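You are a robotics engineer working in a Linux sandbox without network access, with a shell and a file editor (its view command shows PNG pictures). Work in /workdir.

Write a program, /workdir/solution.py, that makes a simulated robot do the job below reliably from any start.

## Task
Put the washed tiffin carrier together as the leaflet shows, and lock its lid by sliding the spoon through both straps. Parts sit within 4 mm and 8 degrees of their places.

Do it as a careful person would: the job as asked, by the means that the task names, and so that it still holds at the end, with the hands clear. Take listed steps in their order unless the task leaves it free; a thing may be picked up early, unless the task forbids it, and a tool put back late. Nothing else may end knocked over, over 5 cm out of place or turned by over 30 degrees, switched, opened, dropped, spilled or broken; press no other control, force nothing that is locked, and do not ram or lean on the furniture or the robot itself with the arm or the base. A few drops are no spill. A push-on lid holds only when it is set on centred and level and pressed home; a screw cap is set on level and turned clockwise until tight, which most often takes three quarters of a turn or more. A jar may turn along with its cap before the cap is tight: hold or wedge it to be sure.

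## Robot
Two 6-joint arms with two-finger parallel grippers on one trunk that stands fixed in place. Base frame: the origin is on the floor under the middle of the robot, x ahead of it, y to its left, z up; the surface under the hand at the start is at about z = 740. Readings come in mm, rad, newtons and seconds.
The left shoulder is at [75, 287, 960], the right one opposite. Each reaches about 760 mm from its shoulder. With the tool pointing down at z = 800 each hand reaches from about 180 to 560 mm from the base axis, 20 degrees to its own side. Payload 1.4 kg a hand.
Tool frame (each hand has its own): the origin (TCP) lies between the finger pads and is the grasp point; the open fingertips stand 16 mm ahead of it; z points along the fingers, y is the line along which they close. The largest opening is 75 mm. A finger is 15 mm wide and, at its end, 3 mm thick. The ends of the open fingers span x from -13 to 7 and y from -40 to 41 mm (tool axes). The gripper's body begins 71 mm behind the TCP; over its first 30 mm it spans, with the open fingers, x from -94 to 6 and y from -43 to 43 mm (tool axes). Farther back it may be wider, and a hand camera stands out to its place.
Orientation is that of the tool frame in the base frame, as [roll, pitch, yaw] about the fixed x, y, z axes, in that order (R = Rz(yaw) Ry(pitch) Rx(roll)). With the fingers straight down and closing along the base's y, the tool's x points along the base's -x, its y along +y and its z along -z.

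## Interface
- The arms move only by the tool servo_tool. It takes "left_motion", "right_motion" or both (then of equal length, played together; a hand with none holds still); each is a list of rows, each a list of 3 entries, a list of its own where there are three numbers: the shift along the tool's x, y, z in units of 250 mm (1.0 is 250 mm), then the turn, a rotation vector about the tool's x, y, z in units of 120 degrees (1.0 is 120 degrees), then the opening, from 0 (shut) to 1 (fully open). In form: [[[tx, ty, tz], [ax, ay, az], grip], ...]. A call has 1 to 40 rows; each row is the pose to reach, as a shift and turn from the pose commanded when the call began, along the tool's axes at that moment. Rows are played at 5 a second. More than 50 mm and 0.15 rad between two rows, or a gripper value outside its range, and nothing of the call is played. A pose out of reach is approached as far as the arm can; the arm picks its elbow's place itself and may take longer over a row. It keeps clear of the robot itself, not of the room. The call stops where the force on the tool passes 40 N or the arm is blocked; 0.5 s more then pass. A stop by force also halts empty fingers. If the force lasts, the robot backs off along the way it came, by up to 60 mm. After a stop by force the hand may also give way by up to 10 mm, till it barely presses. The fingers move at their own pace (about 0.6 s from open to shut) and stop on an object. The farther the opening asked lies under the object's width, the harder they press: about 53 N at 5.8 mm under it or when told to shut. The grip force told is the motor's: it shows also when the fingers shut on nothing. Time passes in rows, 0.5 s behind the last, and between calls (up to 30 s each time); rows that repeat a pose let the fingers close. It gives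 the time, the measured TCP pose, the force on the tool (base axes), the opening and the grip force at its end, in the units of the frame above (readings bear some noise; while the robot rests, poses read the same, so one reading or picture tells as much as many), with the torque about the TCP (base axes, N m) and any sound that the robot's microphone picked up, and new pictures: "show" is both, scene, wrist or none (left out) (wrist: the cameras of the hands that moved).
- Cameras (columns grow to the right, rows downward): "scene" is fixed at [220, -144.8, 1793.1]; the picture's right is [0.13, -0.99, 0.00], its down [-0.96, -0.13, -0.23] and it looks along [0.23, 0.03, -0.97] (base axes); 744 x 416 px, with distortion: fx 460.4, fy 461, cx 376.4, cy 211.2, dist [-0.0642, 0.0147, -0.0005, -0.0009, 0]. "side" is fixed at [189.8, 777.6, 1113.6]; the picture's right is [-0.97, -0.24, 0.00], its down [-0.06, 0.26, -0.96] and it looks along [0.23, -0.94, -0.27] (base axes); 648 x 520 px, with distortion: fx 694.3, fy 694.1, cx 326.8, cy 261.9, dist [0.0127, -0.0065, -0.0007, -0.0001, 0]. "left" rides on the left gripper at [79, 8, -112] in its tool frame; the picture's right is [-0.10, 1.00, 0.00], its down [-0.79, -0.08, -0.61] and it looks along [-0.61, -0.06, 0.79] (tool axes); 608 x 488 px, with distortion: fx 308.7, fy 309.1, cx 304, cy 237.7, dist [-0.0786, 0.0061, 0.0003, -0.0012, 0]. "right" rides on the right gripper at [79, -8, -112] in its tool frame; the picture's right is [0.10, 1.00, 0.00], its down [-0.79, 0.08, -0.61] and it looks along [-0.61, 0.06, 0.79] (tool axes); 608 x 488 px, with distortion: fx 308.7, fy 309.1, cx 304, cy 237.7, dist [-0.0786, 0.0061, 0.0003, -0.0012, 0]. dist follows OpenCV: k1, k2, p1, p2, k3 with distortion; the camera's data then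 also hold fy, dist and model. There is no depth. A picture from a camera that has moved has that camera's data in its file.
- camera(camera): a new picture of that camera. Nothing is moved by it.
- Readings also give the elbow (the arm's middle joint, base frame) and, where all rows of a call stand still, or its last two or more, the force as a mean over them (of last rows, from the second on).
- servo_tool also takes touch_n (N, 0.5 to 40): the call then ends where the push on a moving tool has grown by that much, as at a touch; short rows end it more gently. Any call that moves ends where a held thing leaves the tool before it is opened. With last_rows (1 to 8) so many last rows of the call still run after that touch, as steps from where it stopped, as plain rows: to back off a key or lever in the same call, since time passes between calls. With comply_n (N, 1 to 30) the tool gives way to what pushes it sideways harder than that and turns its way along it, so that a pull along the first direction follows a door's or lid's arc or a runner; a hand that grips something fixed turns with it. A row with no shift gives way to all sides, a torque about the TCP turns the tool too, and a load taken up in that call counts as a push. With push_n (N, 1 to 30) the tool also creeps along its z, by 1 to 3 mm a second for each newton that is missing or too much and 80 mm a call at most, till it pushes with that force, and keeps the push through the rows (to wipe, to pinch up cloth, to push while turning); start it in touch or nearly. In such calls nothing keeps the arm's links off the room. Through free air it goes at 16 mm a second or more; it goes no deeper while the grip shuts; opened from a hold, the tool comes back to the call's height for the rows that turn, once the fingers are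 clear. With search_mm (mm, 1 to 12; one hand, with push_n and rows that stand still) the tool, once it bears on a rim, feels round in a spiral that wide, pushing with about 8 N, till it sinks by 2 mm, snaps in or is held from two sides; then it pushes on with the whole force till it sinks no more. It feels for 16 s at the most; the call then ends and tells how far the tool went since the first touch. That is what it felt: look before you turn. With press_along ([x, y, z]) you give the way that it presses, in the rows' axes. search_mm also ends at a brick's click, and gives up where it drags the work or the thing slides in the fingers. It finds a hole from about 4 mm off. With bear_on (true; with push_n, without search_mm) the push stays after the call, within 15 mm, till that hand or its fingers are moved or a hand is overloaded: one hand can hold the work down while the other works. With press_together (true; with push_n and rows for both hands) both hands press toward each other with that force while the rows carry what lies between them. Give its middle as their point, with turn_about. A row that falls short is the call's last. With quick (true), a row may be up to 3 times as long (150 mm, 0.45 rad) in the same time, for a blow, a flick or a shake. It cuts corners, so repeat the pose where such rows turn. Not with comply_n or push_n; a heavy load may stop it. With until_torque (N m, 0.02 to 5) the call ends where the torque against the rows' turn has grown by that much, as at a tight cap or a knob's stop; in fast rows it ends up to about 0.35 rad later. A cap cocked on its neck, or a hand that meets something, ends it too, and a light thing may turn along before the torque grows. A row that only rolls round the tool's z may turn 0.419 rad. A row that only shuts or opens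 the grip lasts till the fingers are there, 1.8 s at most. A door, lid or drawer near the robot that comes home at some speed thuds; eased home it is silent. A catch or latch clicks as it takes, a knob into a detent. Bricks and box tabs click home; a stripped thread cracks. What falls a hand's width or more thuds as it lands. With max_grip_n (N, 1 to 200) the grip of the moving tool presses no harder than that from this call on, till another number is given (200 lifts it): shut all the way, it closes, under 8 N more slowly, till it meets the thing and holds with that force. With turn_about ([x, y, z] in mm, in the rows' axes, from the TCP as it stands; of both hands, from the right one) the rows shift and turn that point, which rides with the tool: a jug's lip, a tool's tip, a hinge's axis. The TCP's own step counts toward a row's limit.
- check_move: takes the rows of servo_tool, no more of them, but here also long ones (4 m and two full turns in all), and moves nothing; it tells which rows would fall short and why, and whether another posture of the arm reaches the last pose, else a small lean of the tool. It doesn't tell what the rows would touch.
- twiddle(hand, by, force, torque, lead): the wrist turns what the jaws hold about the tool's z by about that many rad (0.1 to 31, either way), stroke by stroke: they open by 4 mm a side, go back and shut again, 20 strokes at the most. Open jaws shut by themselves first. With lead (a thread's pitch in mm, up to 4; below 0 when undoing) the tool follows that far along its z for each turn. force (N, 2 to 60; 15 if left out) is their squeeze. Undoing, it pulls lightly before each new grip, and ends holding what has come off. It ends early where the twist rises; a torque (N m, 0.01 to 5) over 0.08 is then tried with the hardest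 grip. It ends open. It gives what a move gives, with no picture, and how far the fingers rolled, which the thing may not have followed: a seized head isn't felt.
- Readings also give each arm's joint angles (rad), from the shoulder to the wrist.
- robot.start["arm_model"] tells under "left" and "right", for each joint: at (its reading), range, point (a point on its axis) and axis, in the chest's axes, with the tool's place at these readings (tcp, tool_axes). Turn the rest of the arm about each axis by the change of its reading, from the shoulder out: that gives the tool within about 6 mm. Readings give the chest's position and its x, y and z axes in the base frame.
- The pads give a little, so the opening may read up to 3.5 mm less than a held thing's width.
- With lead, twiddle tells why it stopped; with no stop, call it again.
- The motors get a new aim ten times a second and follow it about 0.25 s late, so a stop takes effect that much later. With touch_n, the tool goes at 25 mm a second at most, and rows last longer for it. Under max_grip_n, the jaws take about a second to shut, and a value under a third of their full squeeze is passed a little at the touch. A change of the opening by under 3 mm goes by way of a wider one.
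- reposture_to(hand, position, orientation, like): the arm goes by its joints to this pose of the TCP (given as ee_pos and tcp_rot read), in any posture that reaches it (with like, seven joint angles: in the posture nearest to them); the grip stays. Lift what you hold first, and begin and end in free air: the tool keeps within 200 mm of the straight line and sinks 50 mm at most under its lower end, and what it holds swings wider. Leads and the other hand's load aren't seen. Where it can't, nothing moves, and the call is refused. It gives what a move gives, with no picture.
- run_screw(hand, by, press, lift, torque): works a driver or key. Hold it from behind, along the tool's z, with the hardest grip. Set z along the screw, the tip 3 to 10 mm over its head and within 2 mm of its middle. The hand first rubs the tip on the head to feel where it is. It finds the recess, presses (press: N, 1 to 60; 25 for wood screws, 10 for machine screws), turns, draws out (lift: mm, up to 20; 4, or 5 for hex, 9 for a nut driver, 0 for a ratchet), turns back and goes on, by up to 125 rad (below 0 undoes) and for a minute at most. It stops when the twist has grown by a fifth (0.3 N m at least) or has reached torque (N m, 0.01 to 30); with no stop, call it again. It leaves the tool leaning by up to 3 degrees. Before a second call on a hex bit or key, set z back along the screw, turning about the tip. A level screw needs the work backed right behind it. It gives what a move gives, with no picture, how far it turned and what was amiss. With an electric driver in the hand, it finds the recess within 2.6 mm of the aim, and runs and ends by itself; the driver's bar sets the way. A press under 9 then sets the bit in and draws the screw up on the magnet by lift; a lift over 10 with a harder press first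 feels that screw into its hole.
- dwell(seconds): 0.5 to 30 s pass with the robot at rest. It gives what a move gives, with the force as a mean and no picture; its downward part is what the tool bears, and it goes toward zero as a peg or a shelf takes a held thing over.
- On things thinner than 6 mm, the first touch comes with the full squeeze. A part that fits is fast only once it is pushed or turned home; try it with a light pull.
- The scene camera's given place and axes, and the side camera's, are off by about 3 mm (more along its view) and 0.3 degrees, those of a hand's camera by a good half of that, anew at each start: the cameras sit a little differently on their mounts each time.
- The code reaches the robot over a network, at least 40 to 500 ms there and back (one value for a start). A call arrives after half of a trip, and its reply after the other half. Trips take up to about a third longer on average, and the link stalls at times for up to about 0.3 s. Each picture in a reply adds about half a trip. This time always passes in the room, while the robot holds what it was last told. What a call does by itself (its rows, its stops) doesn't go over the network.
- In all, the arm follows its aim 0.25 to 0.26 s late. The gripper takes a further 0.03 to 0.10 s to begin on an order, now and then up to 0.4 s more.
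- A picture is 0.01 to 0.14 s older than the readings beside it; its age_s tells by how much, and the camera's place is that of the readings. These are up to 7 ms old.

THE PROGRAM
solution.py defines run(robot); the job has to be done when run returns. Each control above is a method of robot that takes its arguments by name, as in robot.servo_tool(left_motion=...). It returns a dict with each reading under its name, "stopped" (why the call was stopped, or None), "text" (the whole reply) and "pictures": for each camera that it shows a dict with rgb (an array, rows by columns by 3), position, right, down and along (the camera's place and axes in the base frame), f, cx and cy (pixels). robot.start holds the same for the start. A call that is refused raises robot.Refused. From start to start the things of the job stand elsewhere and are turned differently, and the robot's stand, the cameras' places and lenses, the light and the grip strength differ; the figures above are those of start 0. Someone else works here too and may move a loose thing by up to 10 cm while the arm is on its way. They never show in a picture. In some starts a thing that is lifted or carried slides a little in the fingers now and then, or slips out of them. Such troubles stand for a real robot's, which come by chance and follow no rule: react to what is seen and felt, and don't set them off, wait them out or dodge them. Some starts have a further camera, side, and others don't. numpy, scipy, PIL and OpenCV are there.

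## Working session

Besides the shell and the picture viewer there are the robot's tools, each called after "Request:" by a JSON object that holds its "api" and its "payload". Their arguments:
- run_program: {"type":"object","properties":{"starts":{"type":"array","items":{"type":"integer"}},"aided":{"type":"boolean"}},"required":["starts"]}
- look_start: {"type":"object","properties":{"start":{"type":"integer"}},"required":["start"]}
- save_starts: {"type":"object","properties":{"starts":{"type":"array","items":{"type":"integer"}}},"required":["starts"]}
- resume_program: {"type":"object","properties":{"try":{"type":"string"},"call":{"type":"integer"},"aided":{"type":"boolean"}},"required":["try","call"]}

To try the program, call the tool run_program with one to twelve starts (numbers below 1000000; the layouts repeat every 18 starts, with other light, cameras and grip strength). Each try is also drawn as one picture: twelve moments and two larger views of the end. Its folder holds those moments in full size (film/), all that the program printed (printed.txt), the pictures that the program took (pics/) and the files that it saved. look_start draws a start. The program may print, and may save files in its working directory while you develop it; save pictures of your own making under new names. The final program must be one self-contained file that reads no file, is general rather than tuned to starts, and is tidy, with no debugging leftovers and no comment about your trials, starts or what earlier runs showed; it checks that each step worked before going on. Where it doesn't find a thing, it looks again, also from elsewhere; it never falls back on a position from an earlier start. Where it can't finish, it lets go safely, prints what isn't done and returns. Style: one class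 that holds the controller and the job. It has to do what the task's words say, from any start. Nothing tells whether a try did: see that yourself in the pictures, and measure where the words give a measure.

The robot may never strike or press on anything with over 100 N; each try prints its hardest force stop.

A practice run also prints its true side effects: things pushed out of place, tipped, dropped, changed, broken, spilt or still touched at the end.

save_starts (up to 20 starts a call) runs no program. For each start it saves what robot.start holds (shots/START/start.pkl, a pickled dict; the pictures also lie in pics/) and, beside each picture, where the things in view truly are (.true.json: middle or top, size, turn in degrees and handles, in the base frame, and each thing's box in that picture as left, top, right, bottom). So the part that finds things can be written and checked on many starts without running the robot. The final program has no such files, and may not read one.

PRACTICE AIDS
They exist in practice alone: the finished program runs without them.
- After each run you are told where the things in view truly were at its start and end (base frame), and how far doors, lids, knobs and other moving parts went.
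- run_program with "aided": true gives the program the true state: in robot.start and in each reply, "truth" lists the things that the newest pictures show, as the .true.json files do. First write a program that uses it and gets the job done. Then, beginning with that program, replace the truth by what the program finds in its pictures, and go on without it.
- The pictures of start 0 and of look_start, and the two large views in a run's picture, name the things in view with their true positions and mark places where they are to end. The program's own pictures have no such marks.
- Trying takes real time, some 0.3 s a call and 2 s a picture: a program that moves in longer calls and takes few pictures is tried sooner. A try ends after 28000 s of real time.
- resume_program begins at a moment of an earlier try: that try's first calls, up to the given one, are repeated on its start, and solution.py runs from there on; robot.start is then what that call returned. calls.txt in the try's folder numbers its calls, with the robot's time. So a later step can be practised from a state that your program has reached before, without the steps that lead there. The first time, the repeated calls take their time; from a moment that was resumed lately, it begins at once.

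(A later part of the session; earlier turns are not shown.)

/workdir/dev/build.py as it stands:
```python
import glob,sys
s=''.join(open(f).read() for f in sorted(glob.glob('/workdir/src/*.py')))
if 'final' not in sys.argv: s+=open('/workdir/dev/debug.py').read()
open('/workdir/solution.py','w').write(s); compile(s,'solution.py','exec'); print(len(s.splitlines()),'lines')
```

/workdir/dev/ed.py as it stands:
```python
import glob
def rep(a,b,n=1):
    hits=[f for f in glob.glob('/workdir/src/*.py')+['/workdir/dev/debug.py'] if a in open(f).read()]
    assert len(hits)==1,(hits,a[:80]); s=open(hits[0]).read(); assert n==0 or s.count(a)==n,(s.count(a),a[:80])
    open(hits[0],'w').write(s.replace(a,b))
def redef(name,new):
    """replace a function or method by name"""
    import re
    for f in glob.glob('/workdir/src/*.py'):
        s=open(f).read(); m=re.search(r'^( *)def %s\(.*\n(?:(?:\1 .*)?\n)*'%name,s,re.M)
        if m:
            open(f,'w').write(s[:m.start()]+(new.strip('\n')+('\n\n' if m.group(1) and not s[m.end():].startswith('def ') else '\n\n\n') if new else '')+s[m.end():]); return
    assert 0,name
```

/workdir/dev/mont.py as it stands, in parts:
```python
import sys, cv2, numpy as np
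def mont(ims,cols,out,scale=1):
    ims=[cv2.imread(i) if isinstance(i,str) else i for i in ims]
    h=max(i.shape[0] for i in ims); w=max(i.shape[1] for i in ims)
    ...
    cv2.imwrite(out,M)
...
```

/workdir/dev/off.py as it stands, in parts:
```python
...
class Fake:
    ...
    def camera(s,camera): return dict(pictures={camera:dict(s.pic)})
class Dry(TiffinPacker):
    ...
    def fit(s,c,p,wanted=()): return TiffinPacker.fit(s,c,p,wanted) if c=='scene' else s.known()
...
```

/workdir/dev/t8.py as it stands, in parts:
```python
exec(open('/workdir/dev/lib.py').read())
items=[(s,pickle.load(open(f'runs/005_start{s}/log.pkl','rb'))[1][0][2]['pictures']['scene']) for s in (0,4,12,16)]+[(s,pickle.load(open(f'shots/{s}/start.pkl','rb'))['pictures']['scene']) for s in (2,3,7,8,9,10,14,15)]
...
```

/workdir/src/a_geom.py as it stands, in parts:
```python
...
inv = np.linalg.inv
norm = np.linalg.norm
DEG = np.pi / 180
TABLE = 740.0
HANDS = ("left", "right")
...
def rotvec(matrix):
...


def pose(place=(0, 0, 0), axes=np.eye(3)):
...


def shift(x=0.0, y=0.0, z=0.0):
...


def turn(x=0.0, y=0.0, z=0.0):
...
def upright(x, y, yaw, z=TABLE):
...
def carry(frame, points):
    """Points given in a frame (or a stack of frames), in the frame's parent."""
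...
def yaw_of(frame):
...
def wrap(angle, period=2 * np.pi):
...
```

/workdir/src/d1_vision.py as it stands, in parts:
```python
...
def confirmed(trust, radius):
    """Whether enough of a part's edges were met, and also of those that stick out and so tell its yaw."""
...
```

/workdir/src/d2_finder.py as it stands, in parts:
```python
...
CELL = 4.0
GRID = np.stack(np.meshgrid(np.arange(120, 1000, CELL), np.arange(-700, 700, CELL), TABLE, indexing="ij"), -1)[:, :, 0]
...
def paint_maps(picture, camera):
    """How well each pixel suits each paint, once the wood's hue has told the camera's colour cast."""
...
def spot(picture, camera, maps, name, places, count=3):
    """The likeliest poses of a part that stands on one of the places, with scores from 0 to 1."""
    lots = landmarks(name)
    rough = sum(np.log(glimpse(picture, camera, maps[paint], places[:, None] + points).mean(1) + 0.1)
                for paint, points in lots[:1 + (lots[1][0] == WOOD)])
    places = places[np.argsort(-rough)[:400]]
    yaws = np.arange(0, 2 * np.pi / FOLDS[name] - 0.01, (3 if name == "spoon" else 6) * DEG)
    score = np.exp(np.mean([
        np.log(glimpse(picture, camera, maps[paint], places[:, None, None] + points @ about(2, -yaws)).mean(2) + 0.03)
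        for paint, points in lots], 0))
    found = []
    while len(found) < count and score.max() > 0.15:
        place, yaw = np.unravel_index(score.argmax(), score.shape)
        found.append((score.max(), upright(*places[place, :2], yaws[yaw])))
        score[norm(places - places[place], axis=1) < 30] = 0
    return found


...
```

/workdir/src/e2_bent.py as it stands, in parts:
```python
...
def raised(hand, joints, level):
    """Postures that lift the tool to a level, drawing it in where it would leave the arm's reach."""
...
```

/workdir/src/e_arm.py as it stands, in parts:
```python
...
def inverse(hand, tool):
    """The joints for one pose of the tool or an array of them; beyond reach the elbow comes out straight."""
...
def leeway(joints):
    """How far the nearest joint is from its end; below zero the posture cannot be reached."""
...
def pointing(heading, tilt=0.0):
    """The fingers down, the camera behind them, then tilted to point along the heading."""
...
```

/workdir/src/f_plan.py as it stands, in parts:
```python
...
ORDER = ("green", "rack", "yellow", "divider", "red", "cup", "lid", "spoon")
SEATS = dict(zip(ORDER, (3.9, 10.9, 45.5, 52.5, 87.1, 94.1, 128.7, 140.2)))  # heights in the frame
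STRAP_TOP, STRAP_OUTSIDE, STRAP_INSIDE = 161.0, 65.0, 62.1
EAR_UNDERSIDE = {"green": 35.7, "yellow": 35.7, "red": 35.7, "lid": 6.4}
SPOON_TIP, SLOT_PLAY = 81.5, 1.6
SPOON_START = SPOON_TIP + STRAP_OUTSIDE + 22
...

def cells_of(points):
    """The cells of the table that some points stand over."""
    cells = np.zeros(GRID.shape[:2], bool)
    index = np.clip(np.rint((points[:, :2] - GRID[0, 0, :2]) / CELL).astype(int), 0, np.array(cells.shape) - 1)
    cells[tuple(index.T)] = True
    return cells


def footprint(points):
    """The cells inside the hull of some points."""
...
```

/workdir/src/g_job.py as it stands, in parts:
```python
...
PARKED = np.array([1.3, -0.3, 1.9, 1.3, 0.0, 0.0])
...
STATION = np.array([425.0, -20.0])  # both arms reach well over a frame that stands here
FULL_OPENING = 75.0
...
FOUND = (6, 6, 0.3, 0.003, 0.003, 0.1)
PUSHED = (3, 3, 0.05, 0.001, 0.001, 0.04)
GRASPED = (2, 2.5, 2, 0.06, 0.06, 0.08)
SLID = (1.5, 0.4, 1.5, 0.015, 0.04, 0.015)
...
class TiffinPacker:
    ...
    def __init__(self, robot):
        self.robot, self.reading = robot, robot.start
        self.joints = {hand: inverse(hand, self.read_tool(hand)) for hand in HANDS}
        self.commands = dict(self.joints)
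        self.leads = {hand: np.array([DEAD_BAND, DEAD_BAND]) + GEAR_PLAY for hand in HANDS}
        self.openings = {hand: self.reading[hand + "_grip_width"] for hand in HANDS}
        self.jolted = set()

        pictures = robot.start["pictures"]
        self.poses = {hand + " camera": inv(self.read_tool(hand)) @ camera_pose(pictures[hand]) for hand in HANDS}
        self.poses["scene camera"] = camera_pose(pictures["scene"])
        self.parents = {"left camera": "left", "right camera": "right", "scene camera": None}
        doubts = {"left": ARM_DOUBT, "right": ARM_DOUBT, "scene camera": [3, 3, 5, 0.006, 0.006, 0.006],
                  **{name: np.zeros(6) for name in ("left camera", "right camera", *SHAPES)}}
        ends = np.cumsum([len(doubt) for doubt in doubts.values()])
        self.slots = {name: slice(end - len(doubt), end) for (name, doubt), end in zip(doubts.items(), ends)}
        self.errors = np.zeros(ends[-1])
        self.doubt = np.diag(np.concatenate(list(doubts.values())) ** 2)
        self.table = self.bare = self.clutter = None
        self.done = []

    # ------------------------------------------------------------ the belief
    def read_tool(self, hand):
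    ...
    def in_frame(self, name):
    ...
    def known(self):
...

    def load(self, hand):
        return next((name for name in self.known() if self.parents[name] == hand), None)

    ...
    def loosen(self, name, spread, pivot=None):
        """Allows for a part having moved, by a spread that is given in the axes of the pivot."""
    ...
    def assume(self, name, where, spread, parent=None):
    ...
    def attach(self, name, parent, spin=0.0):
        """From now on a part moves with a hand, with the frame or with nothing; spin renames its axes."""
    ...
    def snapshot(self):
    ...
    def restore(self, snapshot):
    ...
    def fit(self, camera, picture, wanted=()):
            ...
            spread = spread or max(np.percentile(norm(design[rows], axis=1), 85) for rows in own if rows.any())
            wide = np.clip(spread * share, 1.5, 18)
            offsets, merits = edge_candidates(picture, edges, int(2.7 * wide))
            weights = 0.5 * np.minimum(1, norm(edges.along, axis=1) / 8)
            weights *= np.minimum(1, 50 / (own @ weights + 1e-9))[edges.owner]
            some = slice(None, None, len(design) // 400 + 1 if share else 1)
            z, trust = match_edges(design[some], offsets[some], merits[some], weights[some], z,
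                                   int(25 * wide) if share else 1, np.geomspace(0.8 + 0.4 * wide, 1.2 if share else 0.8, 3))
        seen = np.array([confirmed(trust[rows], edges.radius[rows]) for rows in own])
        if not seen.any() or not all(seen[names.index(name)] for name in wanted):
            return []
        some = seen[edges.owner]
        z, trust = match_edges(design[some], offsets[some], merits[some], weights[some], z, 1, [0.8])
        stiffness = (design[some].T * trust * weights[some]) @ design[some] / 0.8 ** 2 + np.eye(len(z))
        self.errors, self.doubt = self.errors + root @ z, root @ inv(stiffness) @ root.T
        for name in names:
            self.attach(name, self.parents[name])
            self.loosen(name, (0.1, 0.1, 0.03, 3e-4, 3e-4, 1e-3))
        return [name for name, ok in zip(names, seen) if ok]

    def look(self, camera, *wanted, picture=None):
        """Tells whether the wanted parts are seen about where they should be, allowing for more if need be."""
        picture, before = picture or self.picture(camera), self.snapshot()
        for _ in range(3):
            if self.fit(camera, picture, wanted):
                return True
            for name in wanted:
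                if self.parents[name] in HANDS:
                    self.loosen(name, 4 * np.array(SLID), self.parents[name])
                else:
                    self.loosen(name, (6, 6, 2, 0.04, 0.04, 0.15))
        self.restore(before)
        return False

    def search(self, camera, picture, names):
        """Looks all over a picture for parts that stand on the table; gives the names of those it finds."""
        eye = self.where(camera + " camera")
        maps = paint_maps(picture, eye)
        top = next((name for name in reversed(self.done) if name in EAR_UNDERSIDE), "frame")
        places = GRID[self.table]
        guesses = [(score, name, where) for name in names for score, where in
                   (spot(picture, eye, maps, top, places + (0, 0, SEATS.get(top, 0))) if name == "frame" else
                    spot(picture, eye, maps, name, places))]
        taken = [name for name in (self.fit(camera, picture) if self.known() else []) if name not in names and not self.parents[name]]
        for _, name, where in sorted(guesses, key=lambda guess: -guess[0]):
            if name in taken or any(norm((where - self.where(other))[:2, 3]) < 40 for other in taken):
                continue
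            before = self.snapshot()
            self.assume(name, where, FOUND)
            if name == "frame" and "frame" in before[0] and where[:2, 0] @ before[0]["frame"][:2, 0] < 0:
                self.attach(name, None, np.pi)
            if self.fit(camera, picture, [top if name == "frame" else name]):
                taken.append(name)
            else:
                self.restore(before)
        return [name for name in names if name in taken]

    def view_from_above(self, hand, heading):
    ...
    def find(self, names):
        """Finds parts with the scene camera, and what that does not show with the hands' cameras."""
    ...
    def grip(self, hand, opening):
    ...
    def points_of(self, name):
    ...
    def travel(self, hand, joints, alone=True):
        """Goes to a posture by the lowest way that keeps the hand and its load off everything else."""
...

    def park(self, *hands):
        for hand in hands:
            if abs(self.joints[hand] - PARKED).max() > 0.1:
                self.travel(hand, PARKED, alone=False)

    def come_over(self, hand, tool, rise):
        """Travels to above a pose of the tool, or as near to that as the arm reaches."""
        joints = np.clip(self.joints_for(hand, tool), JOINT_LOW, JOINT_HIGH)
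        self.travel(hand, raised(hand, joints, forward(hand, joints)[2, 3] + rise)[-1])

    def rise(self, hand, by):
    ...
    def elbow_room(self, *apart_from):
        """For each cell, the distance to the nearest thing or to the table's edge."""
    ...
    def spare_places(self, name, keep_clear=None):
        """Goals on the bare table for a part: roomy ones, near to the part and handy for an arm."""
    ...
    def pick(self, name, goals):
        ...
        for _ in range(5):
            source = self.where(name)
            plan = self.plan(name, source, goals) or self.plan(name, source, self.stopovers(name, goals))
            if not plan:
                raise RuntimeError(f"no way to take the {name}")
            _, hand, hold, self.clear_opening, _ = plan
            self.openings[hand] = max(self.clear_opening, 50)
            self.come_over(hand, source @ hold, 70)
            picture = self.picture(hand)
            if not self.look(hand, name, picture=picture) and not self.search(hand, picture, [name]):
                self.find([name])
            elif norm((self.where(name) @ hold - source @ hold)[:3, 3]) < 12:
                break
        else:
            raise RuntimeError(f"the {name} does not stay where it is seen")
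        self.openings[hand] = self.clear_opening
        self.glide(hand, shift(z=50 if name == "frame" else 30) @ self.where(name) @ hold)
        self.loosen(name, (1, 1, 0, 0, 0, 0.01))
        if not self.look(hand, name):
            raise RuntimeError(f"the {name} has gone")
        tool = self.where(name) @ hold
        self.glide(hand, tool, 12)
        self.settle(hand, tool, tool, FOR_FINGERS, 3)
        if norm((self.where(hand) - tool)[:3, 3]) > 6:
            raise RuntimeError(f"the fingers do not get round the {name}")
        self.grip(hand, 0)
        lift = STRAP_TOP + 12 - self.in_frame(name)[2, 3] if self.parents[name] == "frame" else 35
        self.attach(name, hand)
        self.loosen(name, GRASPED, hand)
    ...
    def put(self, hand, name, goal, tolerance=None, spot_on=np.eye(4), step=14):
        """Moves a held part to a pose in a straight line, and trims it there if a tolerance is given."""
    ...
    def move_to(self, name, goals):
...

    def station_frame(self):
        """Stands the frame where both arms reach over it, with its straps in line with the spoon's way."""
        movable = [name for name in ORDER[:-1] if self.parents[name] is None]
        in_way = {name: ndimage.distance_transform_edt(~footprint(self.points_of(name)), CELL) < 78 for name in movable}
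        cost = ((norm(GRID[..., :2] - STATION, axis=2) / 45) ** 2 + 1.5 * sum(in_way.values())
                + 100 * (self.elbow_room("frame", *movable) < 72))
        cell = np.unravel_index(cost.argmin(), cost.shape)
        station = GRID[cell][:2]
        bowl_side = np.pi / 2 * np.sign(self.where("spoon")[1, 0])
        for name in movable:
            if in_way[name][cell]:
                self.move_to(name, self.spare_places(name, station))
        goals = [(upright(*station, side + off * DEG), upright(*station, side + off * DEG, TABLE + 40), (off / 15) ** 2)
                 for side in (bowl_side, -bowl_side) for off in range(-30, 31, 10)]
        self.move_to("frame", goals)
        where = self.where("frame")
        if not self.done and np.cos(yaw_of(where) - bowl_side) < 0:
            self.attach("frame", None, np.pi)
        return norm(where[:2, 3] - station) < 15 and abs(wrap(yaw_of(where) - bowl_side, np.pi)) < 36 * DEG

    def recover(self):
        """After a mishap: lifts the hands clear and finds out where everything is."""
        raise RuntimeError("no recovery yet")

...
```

View /workdir/runs/006_start0/film.png

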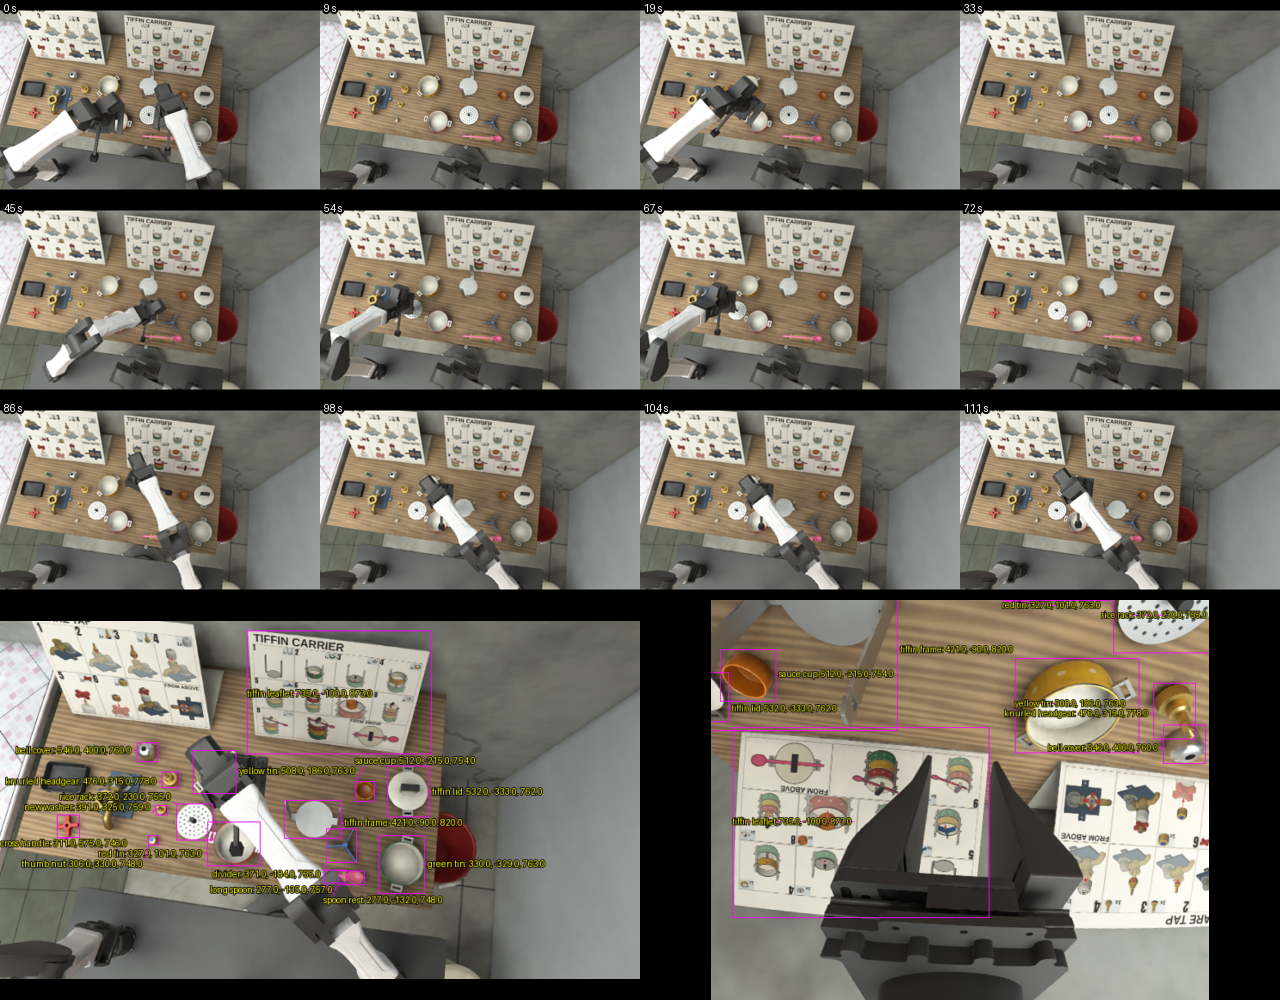

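```bash
cd /workdir && python3 - <<'EOF'
exec(open('/workdir/dev/ed.py').read())
redef('look','''
    def look(self, camera, *wanted, picture=None):
        """Tells whether the wanted parts are seen about where they should be, allowing for more if need be."""
        picture, before = picture or self.picture(camera), self.snapshot()
        for _ in range(3):
            if self.fit(camera, picture, wanted):
                return True
            for name in wanted:
                if self.parents[name] in HANDS:
                    self.loosen(name, 4 * np.array(SLID), self.parents[name])
                else:
                    self.loosen(name, FOUND if name == "frame" else UNSETTLED)
        self.restore(before)
        return False

    def sight(self, hand, name):
        """Finds a standing part again: where it should be, else elsewhere in the hand's view, else anywhere."""
        picture = self.picture(hand)
        if not self.look(hand, name, picture=picture) and not self.search(hand, picture, [name]):
            self.find([name])
''')
rep("PUSHED = (","UNSETTLED = (6, 6, 6, 0.12, 0.12, 0.15)\nPUSHED = (")
rep('''        seen = np.array([confirmed(trust[rows], edges.radius[rows]) for rows in own])
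''','''        seen = np.array([confirmed(trust[rows], edges.radius[rows]) for rows in own])
        if self.done:
            seen[0] |= seen[names.index(self.top())]
''')
rep('''    def load(self, hand):''','''    def top(self):
        """What the frame looks like from above: its topmost tin or the lid, once it holds any."""
        return next((name for name in reversed(self.done) if name in EAR_UNDERSIDE), "frame")

    def load(self, hand):''')
redef('search','''
    def search(self, camera, picture, names):
        """Looks all over a picture for parts that stand on the table; gives the names of those it finds."""
        seen = self.fit(camera, picture) if self.known() else []
        taken = [name for name in seen if name not in names and not self.parents[name]]
        eye = self.where(camera + " camera")
        maps, places = paint_maps(picture, eye), GRID[self.table]
        guesses = [(score, name, where) for name in names for score, where in
                   (spot(picture, eye, maps, self.top(), places + (0, 0, SEATS.get(self.top(), 0))) if name == "frame" else
                    spot(picture, eye, maps, name, places + (0, 0, REST_HEIGHT * (name == "spoon"))))]
        for _, name, where in sorted(guesses, key=lambda guess: -guess[0]):
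            if name in taken or any(norm((where - self.where(other))[:2, 3]) < 40 for other in taken):
                continue
            before = self.snapshot()
            if name == "frame" and name in self.poses and where[:2, 0] @ self.where(name)[:2, 0] < 0:
                where = where @ turn(z=np.pi)
            self.assume(name, where @ shift(z=REST_HEIGHT * (name == "spoon")), FOUND)
            if self.fit(camera, picture, [name]):
                taken.append(name)
            else:
                self.restore(before)
        return [name for name in names if name in taken]
''')
rep("SPOON_TIP, SLOT_PLAY = 81.5, 1.6","SPOON_TIP, SLOT_PLAY, REST_HEIGHT = 81.5, 1.6, 16.0")
rep("score.max() > 0.15","score.max() > 0.4")
rep('''            picture = self.picture(hand)
            if not self.look(hand, name, picture=picture) and not self.search(hand, picture, [name]):
                self.find([name])
            elif norm((self.where(name) @ hold - source @ hold)[:3, 3]) < 12:
                break
''','''            over = self.joints[hand]
            self.sight(hand, name)
            if self.joints[hand] is over and norm((self.where(name) @ hold - source @ hold)[:3, 3]) < 12:
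                break
''')
rep('''        if not self.look(hand, name):
            raise RuntimeError(f"the {name} does not stand where it was put")
''','''        self.sight(hand, name)
''')
redef('park','''
    def park(self, *hands):
        """Takes hands out of the way; one that carries something stays over its side of the table."""
        for hand in hands:
            if self.load(hand):
                self.travel(hand, np.r_[0, raised(hand, self.joints[hand], 960)[-1][1:]], alone=False)
            elif abs(self.joints[hand] - PARKED).max() > 0.1:
                self.travel(hand, PARKED, alone=False)
''')
redef('recover','''
    def back_off(self, hand):
        """Brings a hand, with what it holds, into free air; gives the name of a part that it has lost."""
        name = self.load(hand)
        if name:
            self.loosen(name, SLID, hand)
        lost = name if name and not self.look(hand, name) else None
        if lost:
            self.attach(name, None)
        elif name == "spoon" and norm(self.in_frame(name)[1:3, 3] - (0, SEATS[name])) < 15:
            self.put(hand, name, self.where(name) @ shift(max(SPOON_START - self.in_frame(name)[0, 3], 0)))
        if not self.load(hand):
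            self.grip(hand, max(self.openings[hand], self.clear_opening))
        lowest = self.where(self.load(hand) or hand)[2, 3]
        self.rise(hand, TABLE + STRAP_TOP + 20 - lowest)
        if hand in self.jolted:
            self.commands[hand] = inverse(hand, self.read_tool(hand))
            self.reading = self.robot.reposture_to(hand=hand, position=self.reading[hand + "_ee_pos"],
                                                   orientation=self.reading[hand + "_tcp_rot"],
                                                   like=self.reading[hand + "_joint angles"])
            self.jolted.discard(hand)
            self.grip(hand, self.openings[hand])
        return lost

    def recover(self):
        """After a mishap: lifts the hands clear and finds out where everything is."""
        for hand in HANDS:
            if abs(self.joints[hand] - PARKED).max() > 0.1:
                lost = self.back_off(hand)
                if lost in ORDER and norm(self.in_frame(lost)[:2, 3]) < 30:
                    self.assume(lost, shift(z=SEATS[lost]) @ turn(z=yaw_of(self.in_frame(lost))), UNSETTLED, "frame")
                    if not self.look(hand, lost):
                        self.attach(lost, None)
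        self.take_stock()

    def take_stock(self):
        """Checks that the standing parts are where they are believed to be, and finds those that are not."""
        self.park(*HANDS)
        picture = self.picture("scene")
        seen = self.fit("scene", picture)
        missing = [name for name in self.known() if name not in seen and not self.parents[name]]
        if missing:
            self.find(missing)
''')
rep('''        self.done = []
''','''        self.clear_opening = FULL_OPENING
        self.done = []
''')
redef('station_frame','''
    def station_frame(self):
        """Tells whether the frame stands free, where both arms reach and in line with the spoon; else works toward it."""
        loose = [name for name in ORDER[:-1] if self.parents[name] != "frame"]
        in_way = {name: ndimage.distance_transform_edt(~footprint(self.points_of(name)), CELL) < 76 for name in loose}
        cost = ((norm(GRID[..., :2] - STATION, axis=2) / 45) ** 2 + 1.5 * sum(in_way.values())
                + 100 * (self.elbow_room("frame", *loose) < 70))
        bowl_side, frame = np.pi / 2 * np.sign(self.where("spoon")[1, 0]), self.where("frame")
        here = np.unravel_index(norm(GRID - frame[:3, 3], axis=2).argmin(), cost.shape)
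        good = (not self.parents["frame"] and cost[here] % 100 < cost.min() + 2.5
                and abs(wrap(yaw_of(frame) - bowl_side, np.pi)) < 35 * DEG)
        cell = here if good else np.unravel_index(cost.argmin(), cost.shape)
        station = GRID[cell][:2]
        for name in sorted(loose, key=lambda name: self.parents[name] is None):
            if (in_way[name][cell] or self.parents[name]) and not self.parents["frame"]:
                self.move_to(name, self.spare_places(name, station))
        if not good:
            self.move_to("frame", [(upright(*station, side + off * DEG), upright(*station, side + off * DEG, TABLE + 40), (off / 15) ** 2)
                                   for side in (bowl_side, -bowl_side) for off in range(-30, 31, 10)])
        elif "divider" not in self.done and np.cos(yaw_of(frame) - bowl_side) < 0:
            self.attach("frame", None, np.pi)
        return good
''')
rep("        for _ in range(3):\n            try:","        for _ in range(4):\n            try:")
redef('cells_of','')
EOF
python3 dev/build.py; python3 dev/off.py 0
```

```text
1464 lines
0 ['green', 'rack', 'yellow', 'divider', 'red', 'cup', 'lid', 'spoon'] 12
```

Request:
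{"api": "run_program", "payload": {"starts": [0], "aided": true}}

```text
start 0: the program ran to its end; ended at 213 s after 99 calls; force stops 0; side effects: none; picture: runs/007_start0/film.png
truly, at the start (base frame, mm): tiffin frame middle [544.0, -24.0, 820.0], turned 166.0 degrees; green tin middle [330.0, -329.0, 763.0], turned -8.0 degrees; yellow tin middle [508.0, 186.0, 763.0], turned 142.0 degrees; red tin middle [327.0, 101.0, 763.0], turned 86.0 degrees; rice rack middle [385.0, -51.0, 755.0], turned -166.0 degrees; divider middle [371.0, -184.0, 755.0], turned -19.0 degrees; sauce cup middle [512.0, -215.0, 754.0], turned 177.0 degrees; tiffin lid middle [532.0, -333.0, 762.0], turned 4.0 degrees; long spoon middle [277.0, -135.0, 757.0], turned -87.0 degrees; spoon rest middle [277.0, -132.0, 748.0], turned -87.0 degrees; thumb nut middle [306.0, 330.0, 748.0], turned -90.0 degrees; new washer middle [391.0, 325.0, 759.0], turned -90.0 degrees; knurled headgear middle [476.0, 315.0, 778.0], turned -90.0 degrees
truly, at the end (base frame, mm): tiffin frame middle [422.0, -16.0, 820.0], turned 91.0 degrees; green tin middle [330.0, -329.0, 763.0], turned -8.0 degrees; yellow tin middle [508.0, 186.0, 763.0], turned 142.0 degrees; red tin middle [327.0, 101.0, 763.0], turned 86.0 degrees; rice rack middle [373.0, 231.0, 755.0], turned -167.0 degrees; divider middle [371.0, -184.0, 755.0], turned -19.0 degrees; sauce cup middle [512.0, -215.0, 754.0], turned 177.0 degrees; tiffin lid middle [532.0, -333.0, 762.0], turned 4.0 degrees; long spoon middle [277.0, -135.0, 757.0], turned -87.0 degrees; spoon rest middle [277.0, -132.0, 748.0], turned -87.0 degrees; cross handle middle [311.0, 575.0, 746.0], turned -75.0 degrees; thumb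 nut middle [306.0, 330.0, 748.0], turned -90.0 degrees; new washer middle [391.0, 325.0, 759.0], turned -90.0 degrees
the fingers do not get round the green
the fingers do not get round the green
the fingers do not get round the green
the fingers do not get round the green
Stopped: too many tries. Not done: green, rack, yellow, divider, red, cup, lid, spoon.
```

```bash
cd /workdir && sed -n 38,62p runs/007_start0/log.txt | cut -c1-190; cat > dev/sends.py <<'EOF'
import pickle,sys,numpy as np
np.set_printoptions(suppress=True,linewidth=200)
S=pickle.load(open(sys.argv[1]+'/sends.pkl','rb'))
f=lambda v:' '.join('%5.0f'%x for x in v*1000)
for i,(h,n,l,ld,q0,c0,w,c,q) in list(enumerate(S))[int(sys.argv[2]):int(sys.argv[3])]:
    print(i,h[0],'%2d'%n,'want',f(w-q0),'|err',f(q-w),'|lag',f(c-q))
EOF
python3 dev/sends.py runs/007_start0 18 40
```

```text
  fit#10 right OK fra:110/83/82
     frame hold [63.3 5.4 130.8] lean 2.3 tilt 2
 > set_down frame  c38 t90
  plan frame ('0.0', 'right', '[63 5 131]', 'tilt 23', '[424 -20 740]') 0.0s
  fit#11 right OK fra:110/76/73
     frame hold [63.3 5.5 131.0] lean 1.2 tilt 1
  settle [-1.5 6.6 -2.9][0.9 0.3 0.1] x6 [0.3 1.3 -2.6][-0.1 0.1 0.3]
  put [0.8 1.6 0.6][0.2 -0.1 0.1] F [-0.3, 0.5, 4.2]
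  grip right 36 -> 35.6 0.1
  fit#12 right OK fra:115/75/72
> station_frame c51 t115
> install green c51 t115
 > pick green  c51 t115
  plan green ('0.2', 'right', '[15 52 41]', 'tilt 24', '[424 -19 744]') 0.0s
  fit#13 right OK gre:123/75/86
  fit#14 right OK gre:116/77/87
  settle [2.1 -1.4 -11.4][0.6 2.1 -0.5] x3 [4.9 -0.7 -10.5][0.5 2.0 0.5]
  !! the fingers do not get round the green
> recover c59 t129
 grip right 24 -> 23.7 0.2
 fit#15 scene OK fra:80/83/77 gre:124/80/88 rac:62/88/0 yel:138/81/88 div:50/85/0 red:123/82/88 cup:49/82/0 lid:82/88/88 spo:59/87/87
> install green c63 t138
 > pick green  c63 t138
  plan green ('0.2', 'right', '[15 52 41]', 'tilt 24', '[423 -19 744]') 0.0s
  fit#16 right OK gre:128/77/86
18 r  3 want     5   -32   124  -108    12     7 |err    -1    16     2     4    -4    -0 |lag    10   -35    13   -19    19    18
19 r  6 want     5    -7   180  -195     5     2 |err    -1    12    -8     2     4     4 |lag    10    16    23   -19    14    14
20 r  1 want     0    -7     0     6    -4    -4 |err     0     7     0    12    -1    -1 |lag    10   -29    23     5   -17   -14
21 r  1 want     0    -7     0   -12     0     0 |err     2     7     0     6     0     0 |lag     8   -31    23   -24   -17   -14
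22 r  1 want     0    -7     0    -6     7     0 |err     0     7     0     1    -5    -0 |lag     8   -34    23   -21    20   -14
23 r  4 want     0    -9  -123   132     0     0 |err     0     3    14    16     1    -1 |lag     8   -32   -35    -1    16   -12
24 r 19 want   251   -30   -70    79   578  1484 |err    -1    17    -8    -4   -18     8 |lag    11   -48   -16    16    36     8
25 r  6 want     2   -25   232  -210    20    -4 |err     3     2     8     7    -8     4 |lag     7   -36     9   -28    28   -18
26 r  1 want     0    -5     0   -13    13     0 |err     1     6     2    -6    -8     1 |lag     6   -40     8   -17    30   -19
27 r  1 want     0    -7     0     5     7    -5 |err     0     6     0    -4    -6     5 |lag     6   -43     8    18    32   -21
28 r  1 want     0    -6     0     3     7    -5 |err     0     5     3    -3    -7     5 |lag     6   -44     5    20    35   -23
29 r  1 want     0    -5     0     0     7    -5 |err     0     6     0     1    -6    -0 |lag     6   -48     5    19    37   -21
30 r  1 want     0    -7     0     0     7     0 |err     0     5     0     4    -8    -1 |lag     6   -48     5    14    41   -20
31 r  1 want     0    -5     0    -4     8     0 |err     1     4     2    -3    -3     0 |lag     5   -47     2   -18    39   -20
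32 r  3 want    -5     7     5   -12    -3     1 |err     1    -2    -0     3    -3     1 |lag   -10    26    15   -23   -14    12
33 r  6 want    -0    -2  -275   277    -0    -0 |err    -3   -12    22   -19    -4     0 |lag    -6    37   -44    37    -9    10
34 r 17 want -1137  -873  1572  -809  -295  -774 |err    -0   -19    -5    -2    -3    -6 |lag    -8   -24    19   -17   -14   -15
35 r  5 want    -9   120    92  -188    15   -12 |err     3    25     1   -10    20     0 |lag   -11     2    15    -8    16   -18
36 r  5 want    -4    99    48  -164   -18    -0 |err     3   -43   -25   104    11    -5 |lag   -13    68    41  -120   -27   -13
37 r  1 want     0    41    27  -104    -7     7 |err    -1   -39   -15    90     7    -2 |lag   -12    66    34  -108   -25    15
38 r  1 want     0    49     0   -70    -9     0 |err     0   -50     2    69     7     3 |lag   -12    79    32   -90   -28    12
39 r  1 want     0    49     0   -71    -7     0 |err     0   -51     1    72     8     8 |lag   -12    83    31   -95   -31     4
```

```bash
cd /workdir && ls runs/007_start0/film runs/007_start0/pics | tr '\n' ' ' | cut -c1-600; grep -n "settle" runs/007_start0/log.txt | tail -3; sed -n 55,60p runs/007_start0/calls.txt | cut -c1-200; grep "c[0-9]* t" runs/007_start0/log.txt | grep recover
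```

```text
runs/007_start0/film: 00_0s.png 01_19s.png 02_39s.png 03_55s.png 04_78s.png 05_95s.png 06_115s.png 07_138s.png 08_155s.png 09_174s.png 10_198s.png 11_213s.png  runs/007_start0/pics: 000_left.json 000_left.png 000_right.json 000_right.png 000_scene.json 000_scene.png 000_side.json 000_side.png 004_scene.json 004_scene.png 007_left.json 007_left.png 011_right.json 011_right.png 016_left.json 016_left.png 018_left.json 018_left.png 025_left.json 025_left.png 028_left.json 028_left.png 035_left.json 035_left.png 039_right.json 039_right.png 042_right.json 042_right.png 051_right.json 051_right.png
64:  settle [-0.1 -4.6 -14.4][1.7 0.8 -0.0] x3 [2.8 -0.4 -13.0][-0.1 1.4 0.1]
74:  settle [1.9 0.8 -14.5][0.1 1.3 -0.0] x3 [3.3 0.5 -14.2][0.2 1.4 -0.0]
84:  settle [-2.4 5.1 -14.4][-1.5 0.1 -0.4] x3 [1.5 2.6 -13.1][-0.4 0.7 -0.3]
55 123.1 s camera
56 124.5 s servo_tool
57 126.2 s servo_tool
58 127.0 s servo_tool
59 128.6 s servo_tool
60 130.1 s servo_tool
> recover c59 t129
> recover c71 t153
> recover c83 t178
> recover c95 t203
```

```bash
cd /workdir && cat > solution.py <<'EOF'
def run(robot):
    for c in ('right','side','scene'): robot.camera(camera=c)
EOF
```

```text
(no output)
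```

Request:
{"api": "resume_program", "payload": {"try": "007_start0", "call": 56}}

```text
start 0: the program ran to its end; ended at 125 s after 3 calls; force stops 0; side effects: none; picture: runs/008_start0/film.png
truly, at the start (base frame, mm): tiffin frame middle [544.0, -24.0, 820.0], turned 166.0 degrees; green tin middle [330.0, -329.0, 763.0], turned -8.0 degrees; yellow tin middle [508.0, 186.0, 763.0], turned 142.0 degrees; red tin middle [327.0, 101.0, 763.0], turned 86.0 degrees; rice rack middle [385.0, -51.0, 755.0], turned -166.0 degrees; divider middle [371.0, -184.0, 755.0], turned -19.0 degrees; sauce cup middle [512.0, -215.0, 754.0], turned 177.0 degrees; tiffin lid middle [532.0, -333.0, 762.0], turned 4.0 degrees; long spoon middle [277.0, -135.0, 757.0], turned -87.0 degrees; spoon rest middle [277.0, -132.0, 748.0], turned -87.0 degrees; thumb nut middle [306.0, 330.0, 748.0], turned -90.0 degrees; new washer middle [391.0, 325.0, 759.0], turned -90.0 degrees; knurled headgear middle [476.0, 315.0, 778.0], turned -90.0 degrees
truly, at the end (base frame, mm): tiffin frame middle [422.0, -16.0, 820.0], turned 91.0 degrees; green tin middle [330.0, -329.0, 763.0], turned -8.0 degrees; yellow tin middle [508.0, 186.0, 763.0], turned 142.0 degrees; red tin middle [327.0, 101.0, 763.0], turned 86.0 degrees; rice rack middle [373.0, 231.0, 755.0], turned -167.0 degrees; divider middle [371.0, -184.0, 755.0], turned -19.0 degrees; sauce cup middle [512.0, -215.0, 754.0], turned 177.0 degrees; tiffin lid middle [532.0, -333.0, 762.0], turned 4.0 degrees; long spoon middle [277.0, -135.0, 757.0], turned -87.0 degrees; spoon rest middle [277.0, -132.0, 748.0], turned -87.0 degrees; cross handle middle [311.0, 575.0, 746.0], turned -75.0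 degrees; thumb nut middle [306.0, 330.0, 748.0], turned -90.0 degrees; new washer middle [391.0, 325.0, 759.0], turned -90.0 degrees
```

```bash
cd /workdir && d=$(ls -d runs/008*); ls $d/pics | tr '\n' ' '; python3 dev/mont.py v/a.png 2 1 runs/007_start0/pics/055_right.png $(ls $d/pics/*right.png | tail -1) $(ls $d/pics/*side.png | tail -1) $(ls $d/pics/*scene.png | tail -1)
```

```text
076_right.json 076_right.png 077_side.json 077_side.png 078_scene.json 078_scene.png [ WARN:0@0.012] global loadsave.cpp:275 findDecoder imread_('runs/007_start0/pics/055_right.png'): can't open/read file: check file path/integrity
Traceback (most recent call last):
  File "/workdir/dev/mont.py", line 11, in <module>
    mont(sys.argv[4:],int(sys.argv[2]),sys.argv[1],float(sys.argv[3]))
    ~~~~^^^^^^^^^^^^^^^^^^^^^^^^^^^^^^^^^^^^^^^^^^^^^^^^^^^^^^^^^^^^^^
  File "/workdir/dev/mont.py", line 4, in mont
    h=max(i.shape[0] for i in ims); w=max(i.shape[1] for i in ims)
  File "/workdir/dev/mont.py", line 4, in <genexpr>
    h=max(i.shape[0] for i in ims); w=max(i.shape[1] for i in ims)
          ^^^^^^^
AttributeError: 'NoneType' object has no attribute 'shape'
```

View /workdir/v/a.png

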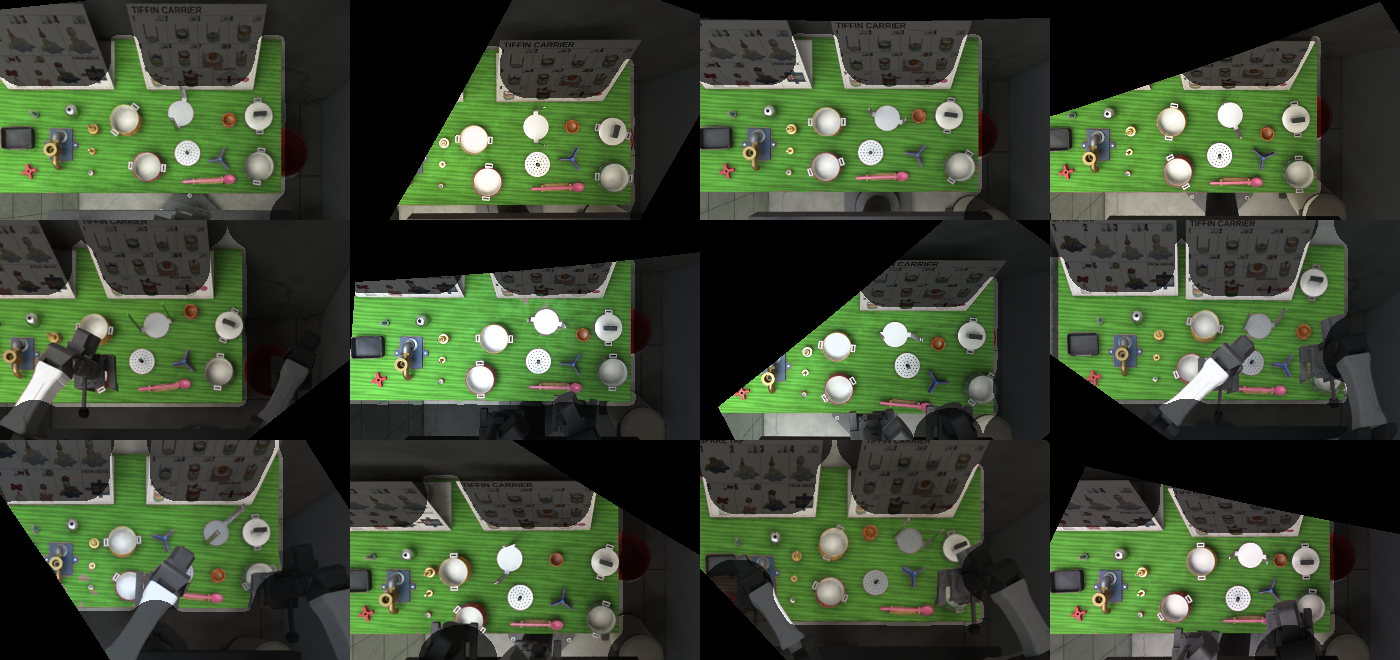

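```bash
cd /workdir && python3 dev/mont.py v/a.png 3 .7 runs/008_start0/pics/*.png
```

```text
(no output)
```

View /workdir/v/a.png

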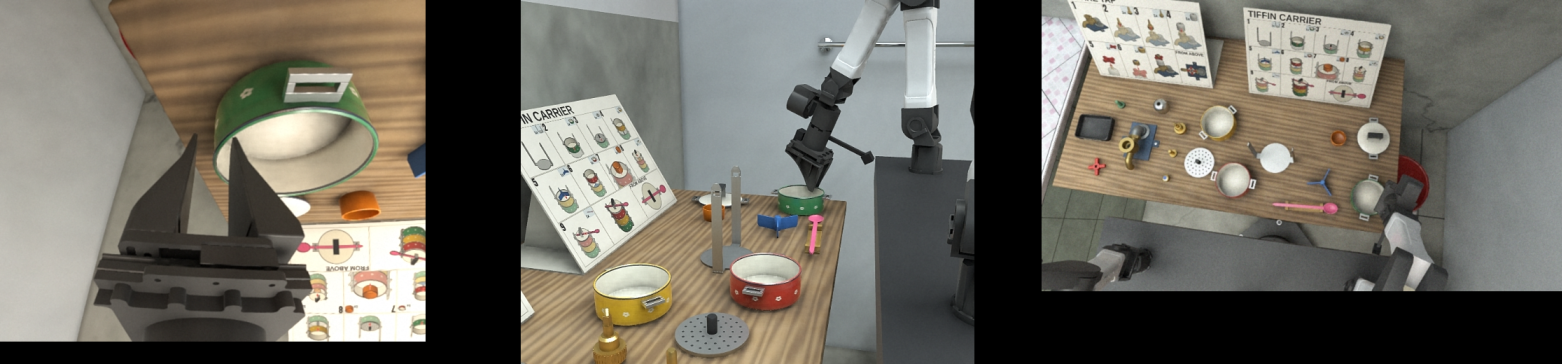

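```bash
cd /workdir && cat src/a_geom.py src/e_arm.py > solution.py && cat >> solution.py <<'EOF'
def run(robot):
    f=open('log.txt','w'); r=robot.start
    print(r['text'][:900],file=f)
    T=pose(r['right_ee_pos'],Rotation.from_euler('xyz',r['right_tcp_rot']).as_matrix())
    def rows(Ts): return [[list((inv(T)@t)[:3,3]/250),list(rotvec(inv(T)@t)/120/DEG),.32] for t in Ts]
    print(robot.check_move(right_motion=rows([shift(z=-k*5)@T for k in range(-4,4)]))['text'],file=f)
    r=robot.servo_tool(right_motion=[[[0,0,0],[0,0,0],.12]]*8); print(r['right_ee_pos'],r['right_force'],file=f)
    r=robot.servo_tool(right_motion=[[[0,0,0],[0,0,0],0]]*8); print(r['right_ee_pos'],r['right_force'],r['right_grip_width'],file=f)
EOF
```

```text
(no output)
```

Request:
{"api": "resume_program", "payload": {"try": "007_start0", "call": 56}}

```text
start 0: the program ran to its end; ended at 130 s after 3 calls; force stops 0; side effects: tf green is still touched; picture: runs/009_start0/film.png
truly, at the start (base frame, mm): tiffin frame middle [544.0, -24.0, 820.0], turned 166.0 degrees; green tin middle [330.0, -329.0, 763.0], turned -8.0 degrees; yellow tin middle [508.0, 186.0, 763.0], turned 142.0 degrees; red tin middle [327.0, 101.0, 763.0], turned 86.0 degrees; rice rack middle [385.0, -51.0, 755.0], turned -166.0 degrees; divider middle [371.0, -184.0, 755.0], turned -19.0 degrees; sauce cup middle [512.0, -215.0, 754.0], turned 177.0 degrees; tiffin lid middle [532.0, -333.0, 762.0], turned 4.0 degrees; long spoon middle [277.0, -135.0, 757.0], turned -87.0 degrees; spoon rest middle [277.0, -132.0, 748.0], turned -87.0 degrees; thumb nut middle [306.0, 330.0, 748.0], turned -90.0 degrees; new washer middle [391.0, 325.0, 759.0], turned -90.0 degrees; knurled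 headgear middle [476.0, 315.0, 778.0], turned -90.0 degrees
truly, at the end (base frame, mm): tiffin frame middle [422.0, -16.0, 820.0], turned 91.0 degrees; green tin middle [324.0, -329.0, 764.0], turned -1.0 degrees; yellow tin middle [508.0, 186.0, 763.0], turned 142.0 degrees; red tin middle [327.0, 101.0, 763.0], turned 86.0 degrees; rice rack middle [373.0, 231.0, 755.0], turned -167.0 degrees; divider middle [371.0, -184.0, 755.0], turned -19.0 degrees; sauce cup middle [512.0, -215.0, 754.0], turned 177.0 degrees; tiffin lid middle [532.0, -333.0, 762.0], turned 4.0 degrees; long spoon middle [277.0, -135.0, 757.0], turned -87.0 degrees; spoon rest middle [277.0, -132.0, 748.0], turned -87.0 degrees; cross handle middle [311.0, 575.0, 746.0], turned -75.0 degrees; thumb nut middle [306.0, 330.0, 748.0], turned -90.0 degrees; new washer middle [391.0, 325.0, 759.0], turned -90.0 degrees
```

```bash
cd /workdir && cat runs/009*/log.txt
```

```text
t: 124.5
left_ee_pos: [114.3, 498.6, 1026.8]
left_tcp_rot: [3.14, 0.265, -1.836]
left_force: [0.6, -0.7, -1.4]
left_torque: [0.03, 0.02, 0.04]
left_grip_width: 33.8
left_grasp_force: 0.0
left_joint angles: [-1.302, -0.307, 0.0, 1.883, 1.3, 1.574, 0.003]
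left_elbow: [43.9, 242.0, 1212.1]
right_ee_pos: [302.4, -383.6, 794.4]
right_tcp_rot: [-3.136, 0.426, 2.859]
right_force: [0.3, -0.2, 1.2]
right_torque: [-0.01, 0.01, -0.07]
right_grip_width: 23.7
right_grasp_force: 0.2
right_joint angles: [-0.333, 0.054, 0.0, 2.625, 0.038, 1.555, -0.047]
right_elbow: [92.0, -311.2, 1224.0]
right hand out of reach, approached as far as the arm can: row 3 (row 3: the arm would meet the robot's body; short by 7.0 mm and 0.0 rad)
right joints allow a turn about the tool's z of: [2.269, 0.0]
chest position: [-0.0, -0.0, 960.1]
chest axes: [[1.0, 0.0, 0.0], [0.0, 1.0, 0.0], [0.0, 0.0, 1.0]]
right hand would fall short: row 6, 7, 8 (row 6: the arm would meet the robot's body; short by 5.0 mm and 0.0 rad; no clear posture reaches the last pose from here; it does with the tool turned by [-0.227, 0.07, -0.105] rad about the base axes)
[303.1, -383.2, 794.2] [-0.1, 1.5, 1.7]
[303.3, -384.0, 794.3] [0.0, 0.2, 3.3] 3.4
```

```bash
cd /workdir && cat src/a_geom.py src/e_arm.py > solution.py && cat >> solution.py <<'EOF'
import pickle
def run(robot):
    r=robot.start; out=[]; rs=np.random.RandomState(0)
    r=robot.reposture_to(hand='right',position=[330,-250,1000],orientation=[3.14,0.2,3.14])
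    T=pose(r['right_ee_pos'],Rotation.from_euler('xyz',r['right_tcp_rot']).as_matrix())
    out.append(r['text'])
    T=pose([330,-250,1000],Rotation.from_euler('xyz',[3.14,0.2,3.14]).as_matrix())
    while len(out)<1200:
        G=shift(rs.uniform(120,420),rs.uniform(-520,120),rs.uniform(760,1050))@pointing(rs.uniform(-2.6,2.6),rs.uniform(0,.9))
        c=carry(G,(86,0,-122))
        if leeway(inverse('right',G))<.05 or (c[0]>230 and rs.rand()<.85) or c[0]<60: continue
        D=inv(T)@G
        out.append((G,robot.check_move(right_motion=[[list(D[:3,3]/250),list(rotvec(D)/120/DEG),.5]])))
    pickle.dump(out,open('log.pkl','wb'))
EOF
```

```text
(no output)
```

Request:
{"api": "resume_program", "payload": {"try": "007_start0", "call": 3}}

```text
start 0: the program ran to its end; ended at 151 s after 1200 calls; force stops 0; side effects: none; picture: runs/010_start0/film.png
truly, at the start (base frame, mm): tiffin frame middle [544.0, -24.0, 820.0], turned 166.0 degrees; green tin middle [330.0, -329.0, 763.0], turned -8.0 degrees; yellow tin middle [508.0, 186.0, 763.0], turned 142.0 degrees; red tin middle [327.0, 101.0, 763.0], turned 86.0 degrees; rice rack middle [385.0, -51.0, 755.0], turned -166.0 degrees; divider middle [371.0, -184.0, 755.0], turned -19.0 degrees; sauce cup middle [512.0, -215.0, 754.0], turned 177.0 degrees; tiffin lid middle [532.0, -333.0, 762.0], turned 4.0 degrees; long spoon middle [277.0, -135.0, 757.0], turned -87.0 degrees; spoon rest middle [277.0, -132.0, 748.0], turned -87.0 degrees; thumb nut middle [306.0, 330.0, 748.0], turned -90.0 degrees; new washer middle [391.0, 325.0, 759.0], turned -90.0 degrees; knurled headgear middle [476.0, 315.0, 778.0], turned -90.0 degrees
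truly, at the end (base frame, mm): tiffin frame middle [544.0, -24.0, 820.0], turned 166.0 degrees; green tin middle [330.0, -329.0, 763.0], turned -8.0 degrees; yellow tin middle [508.0, 186.0, 763.0], turned 142.0 degrees; red tin middle [327.0, 101.0, 763.0], turned 86.0 degrees; rice rack middle [385.0, -51.0, 755.0], turned -166.0 degrees; divider middle [371.0, -184.0, 755.0], turned -19.0 degrees; sauce cup middle [512.0, -215.0, 754.0], turned 177.0 degrees; tiffin lid middle [532.0, -333.0, 762.0], turned 4.0 degrees; long spoon middle [277.0, -135.0, 757.0], turned -87.0 degrees; spoon rest middle [277.0, -132.0, 748.0], turned -87.0 degrees; cross handle middle [311.0, 575.0, 746.0], turned -75.0 degrees; thumb nut middle [306.0, 330.0, 748.0], turned -90.0 degrees; new washer middle [391.0, 325.0, 759.0], turned -90.0 degrees
```

```bash
cd /workdir && cat > dev/t9.py <<'EOF'
exec(open('/workdir/dev/lib.py').read())
import re,collections
o=pickle.load(open(glob.glob('runs/010*/log.pkl')[0],'rb')); print([l for l in o[0].split('\n') if 'right_ee' in l or 'right_tcp' in l]); o=o[1:]
print(collections.Counter(re.sub(r'[-\d.]+','#',r['text'])[:90] for G,r in o).most_common(6)); print({k:str(v)[:60] for k,v in o[0][1].items()})
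G=np.array([g for g,r in o]); bad=np.array(['short' in r['text'] for g,r in o]); C=carry(G,[(86,-8,-122)])[:,0]; W=carry(G,[(-44,0,-166)])[:,0]
im=np.full((520,1300,3),255,np.uint8)
for c,b in zip(C,bad):
    col=(0,0,255) if b else (0,160,0)
    cv2.circle(im,(int((c[0]-50)*1.5),int((1200-c[2])*1.15)),2,col,-1)
    if c[2]>940: cv2.circle(im,(int(1100+c[1]*.9),int(520-c[0]*1.3)),2,col,-1)
cv2.imwrite('v/a.png',im)
EOF
python3 dev/t9.py
```

```text
['right_ee_pos: [322.1, -250.6, 997.7]', 'right_tcp_rot: [-3.14, 0.181, -3.119]']
[('every row is in reach', 975), ("right hand would fall short: row # (row #: the arm would meet the robot's body; short by #", 224)]
{'stopped': 'None', 'text': 'every row is in reach', 'every row is in reach': '', 'pictures': '{}'}
```

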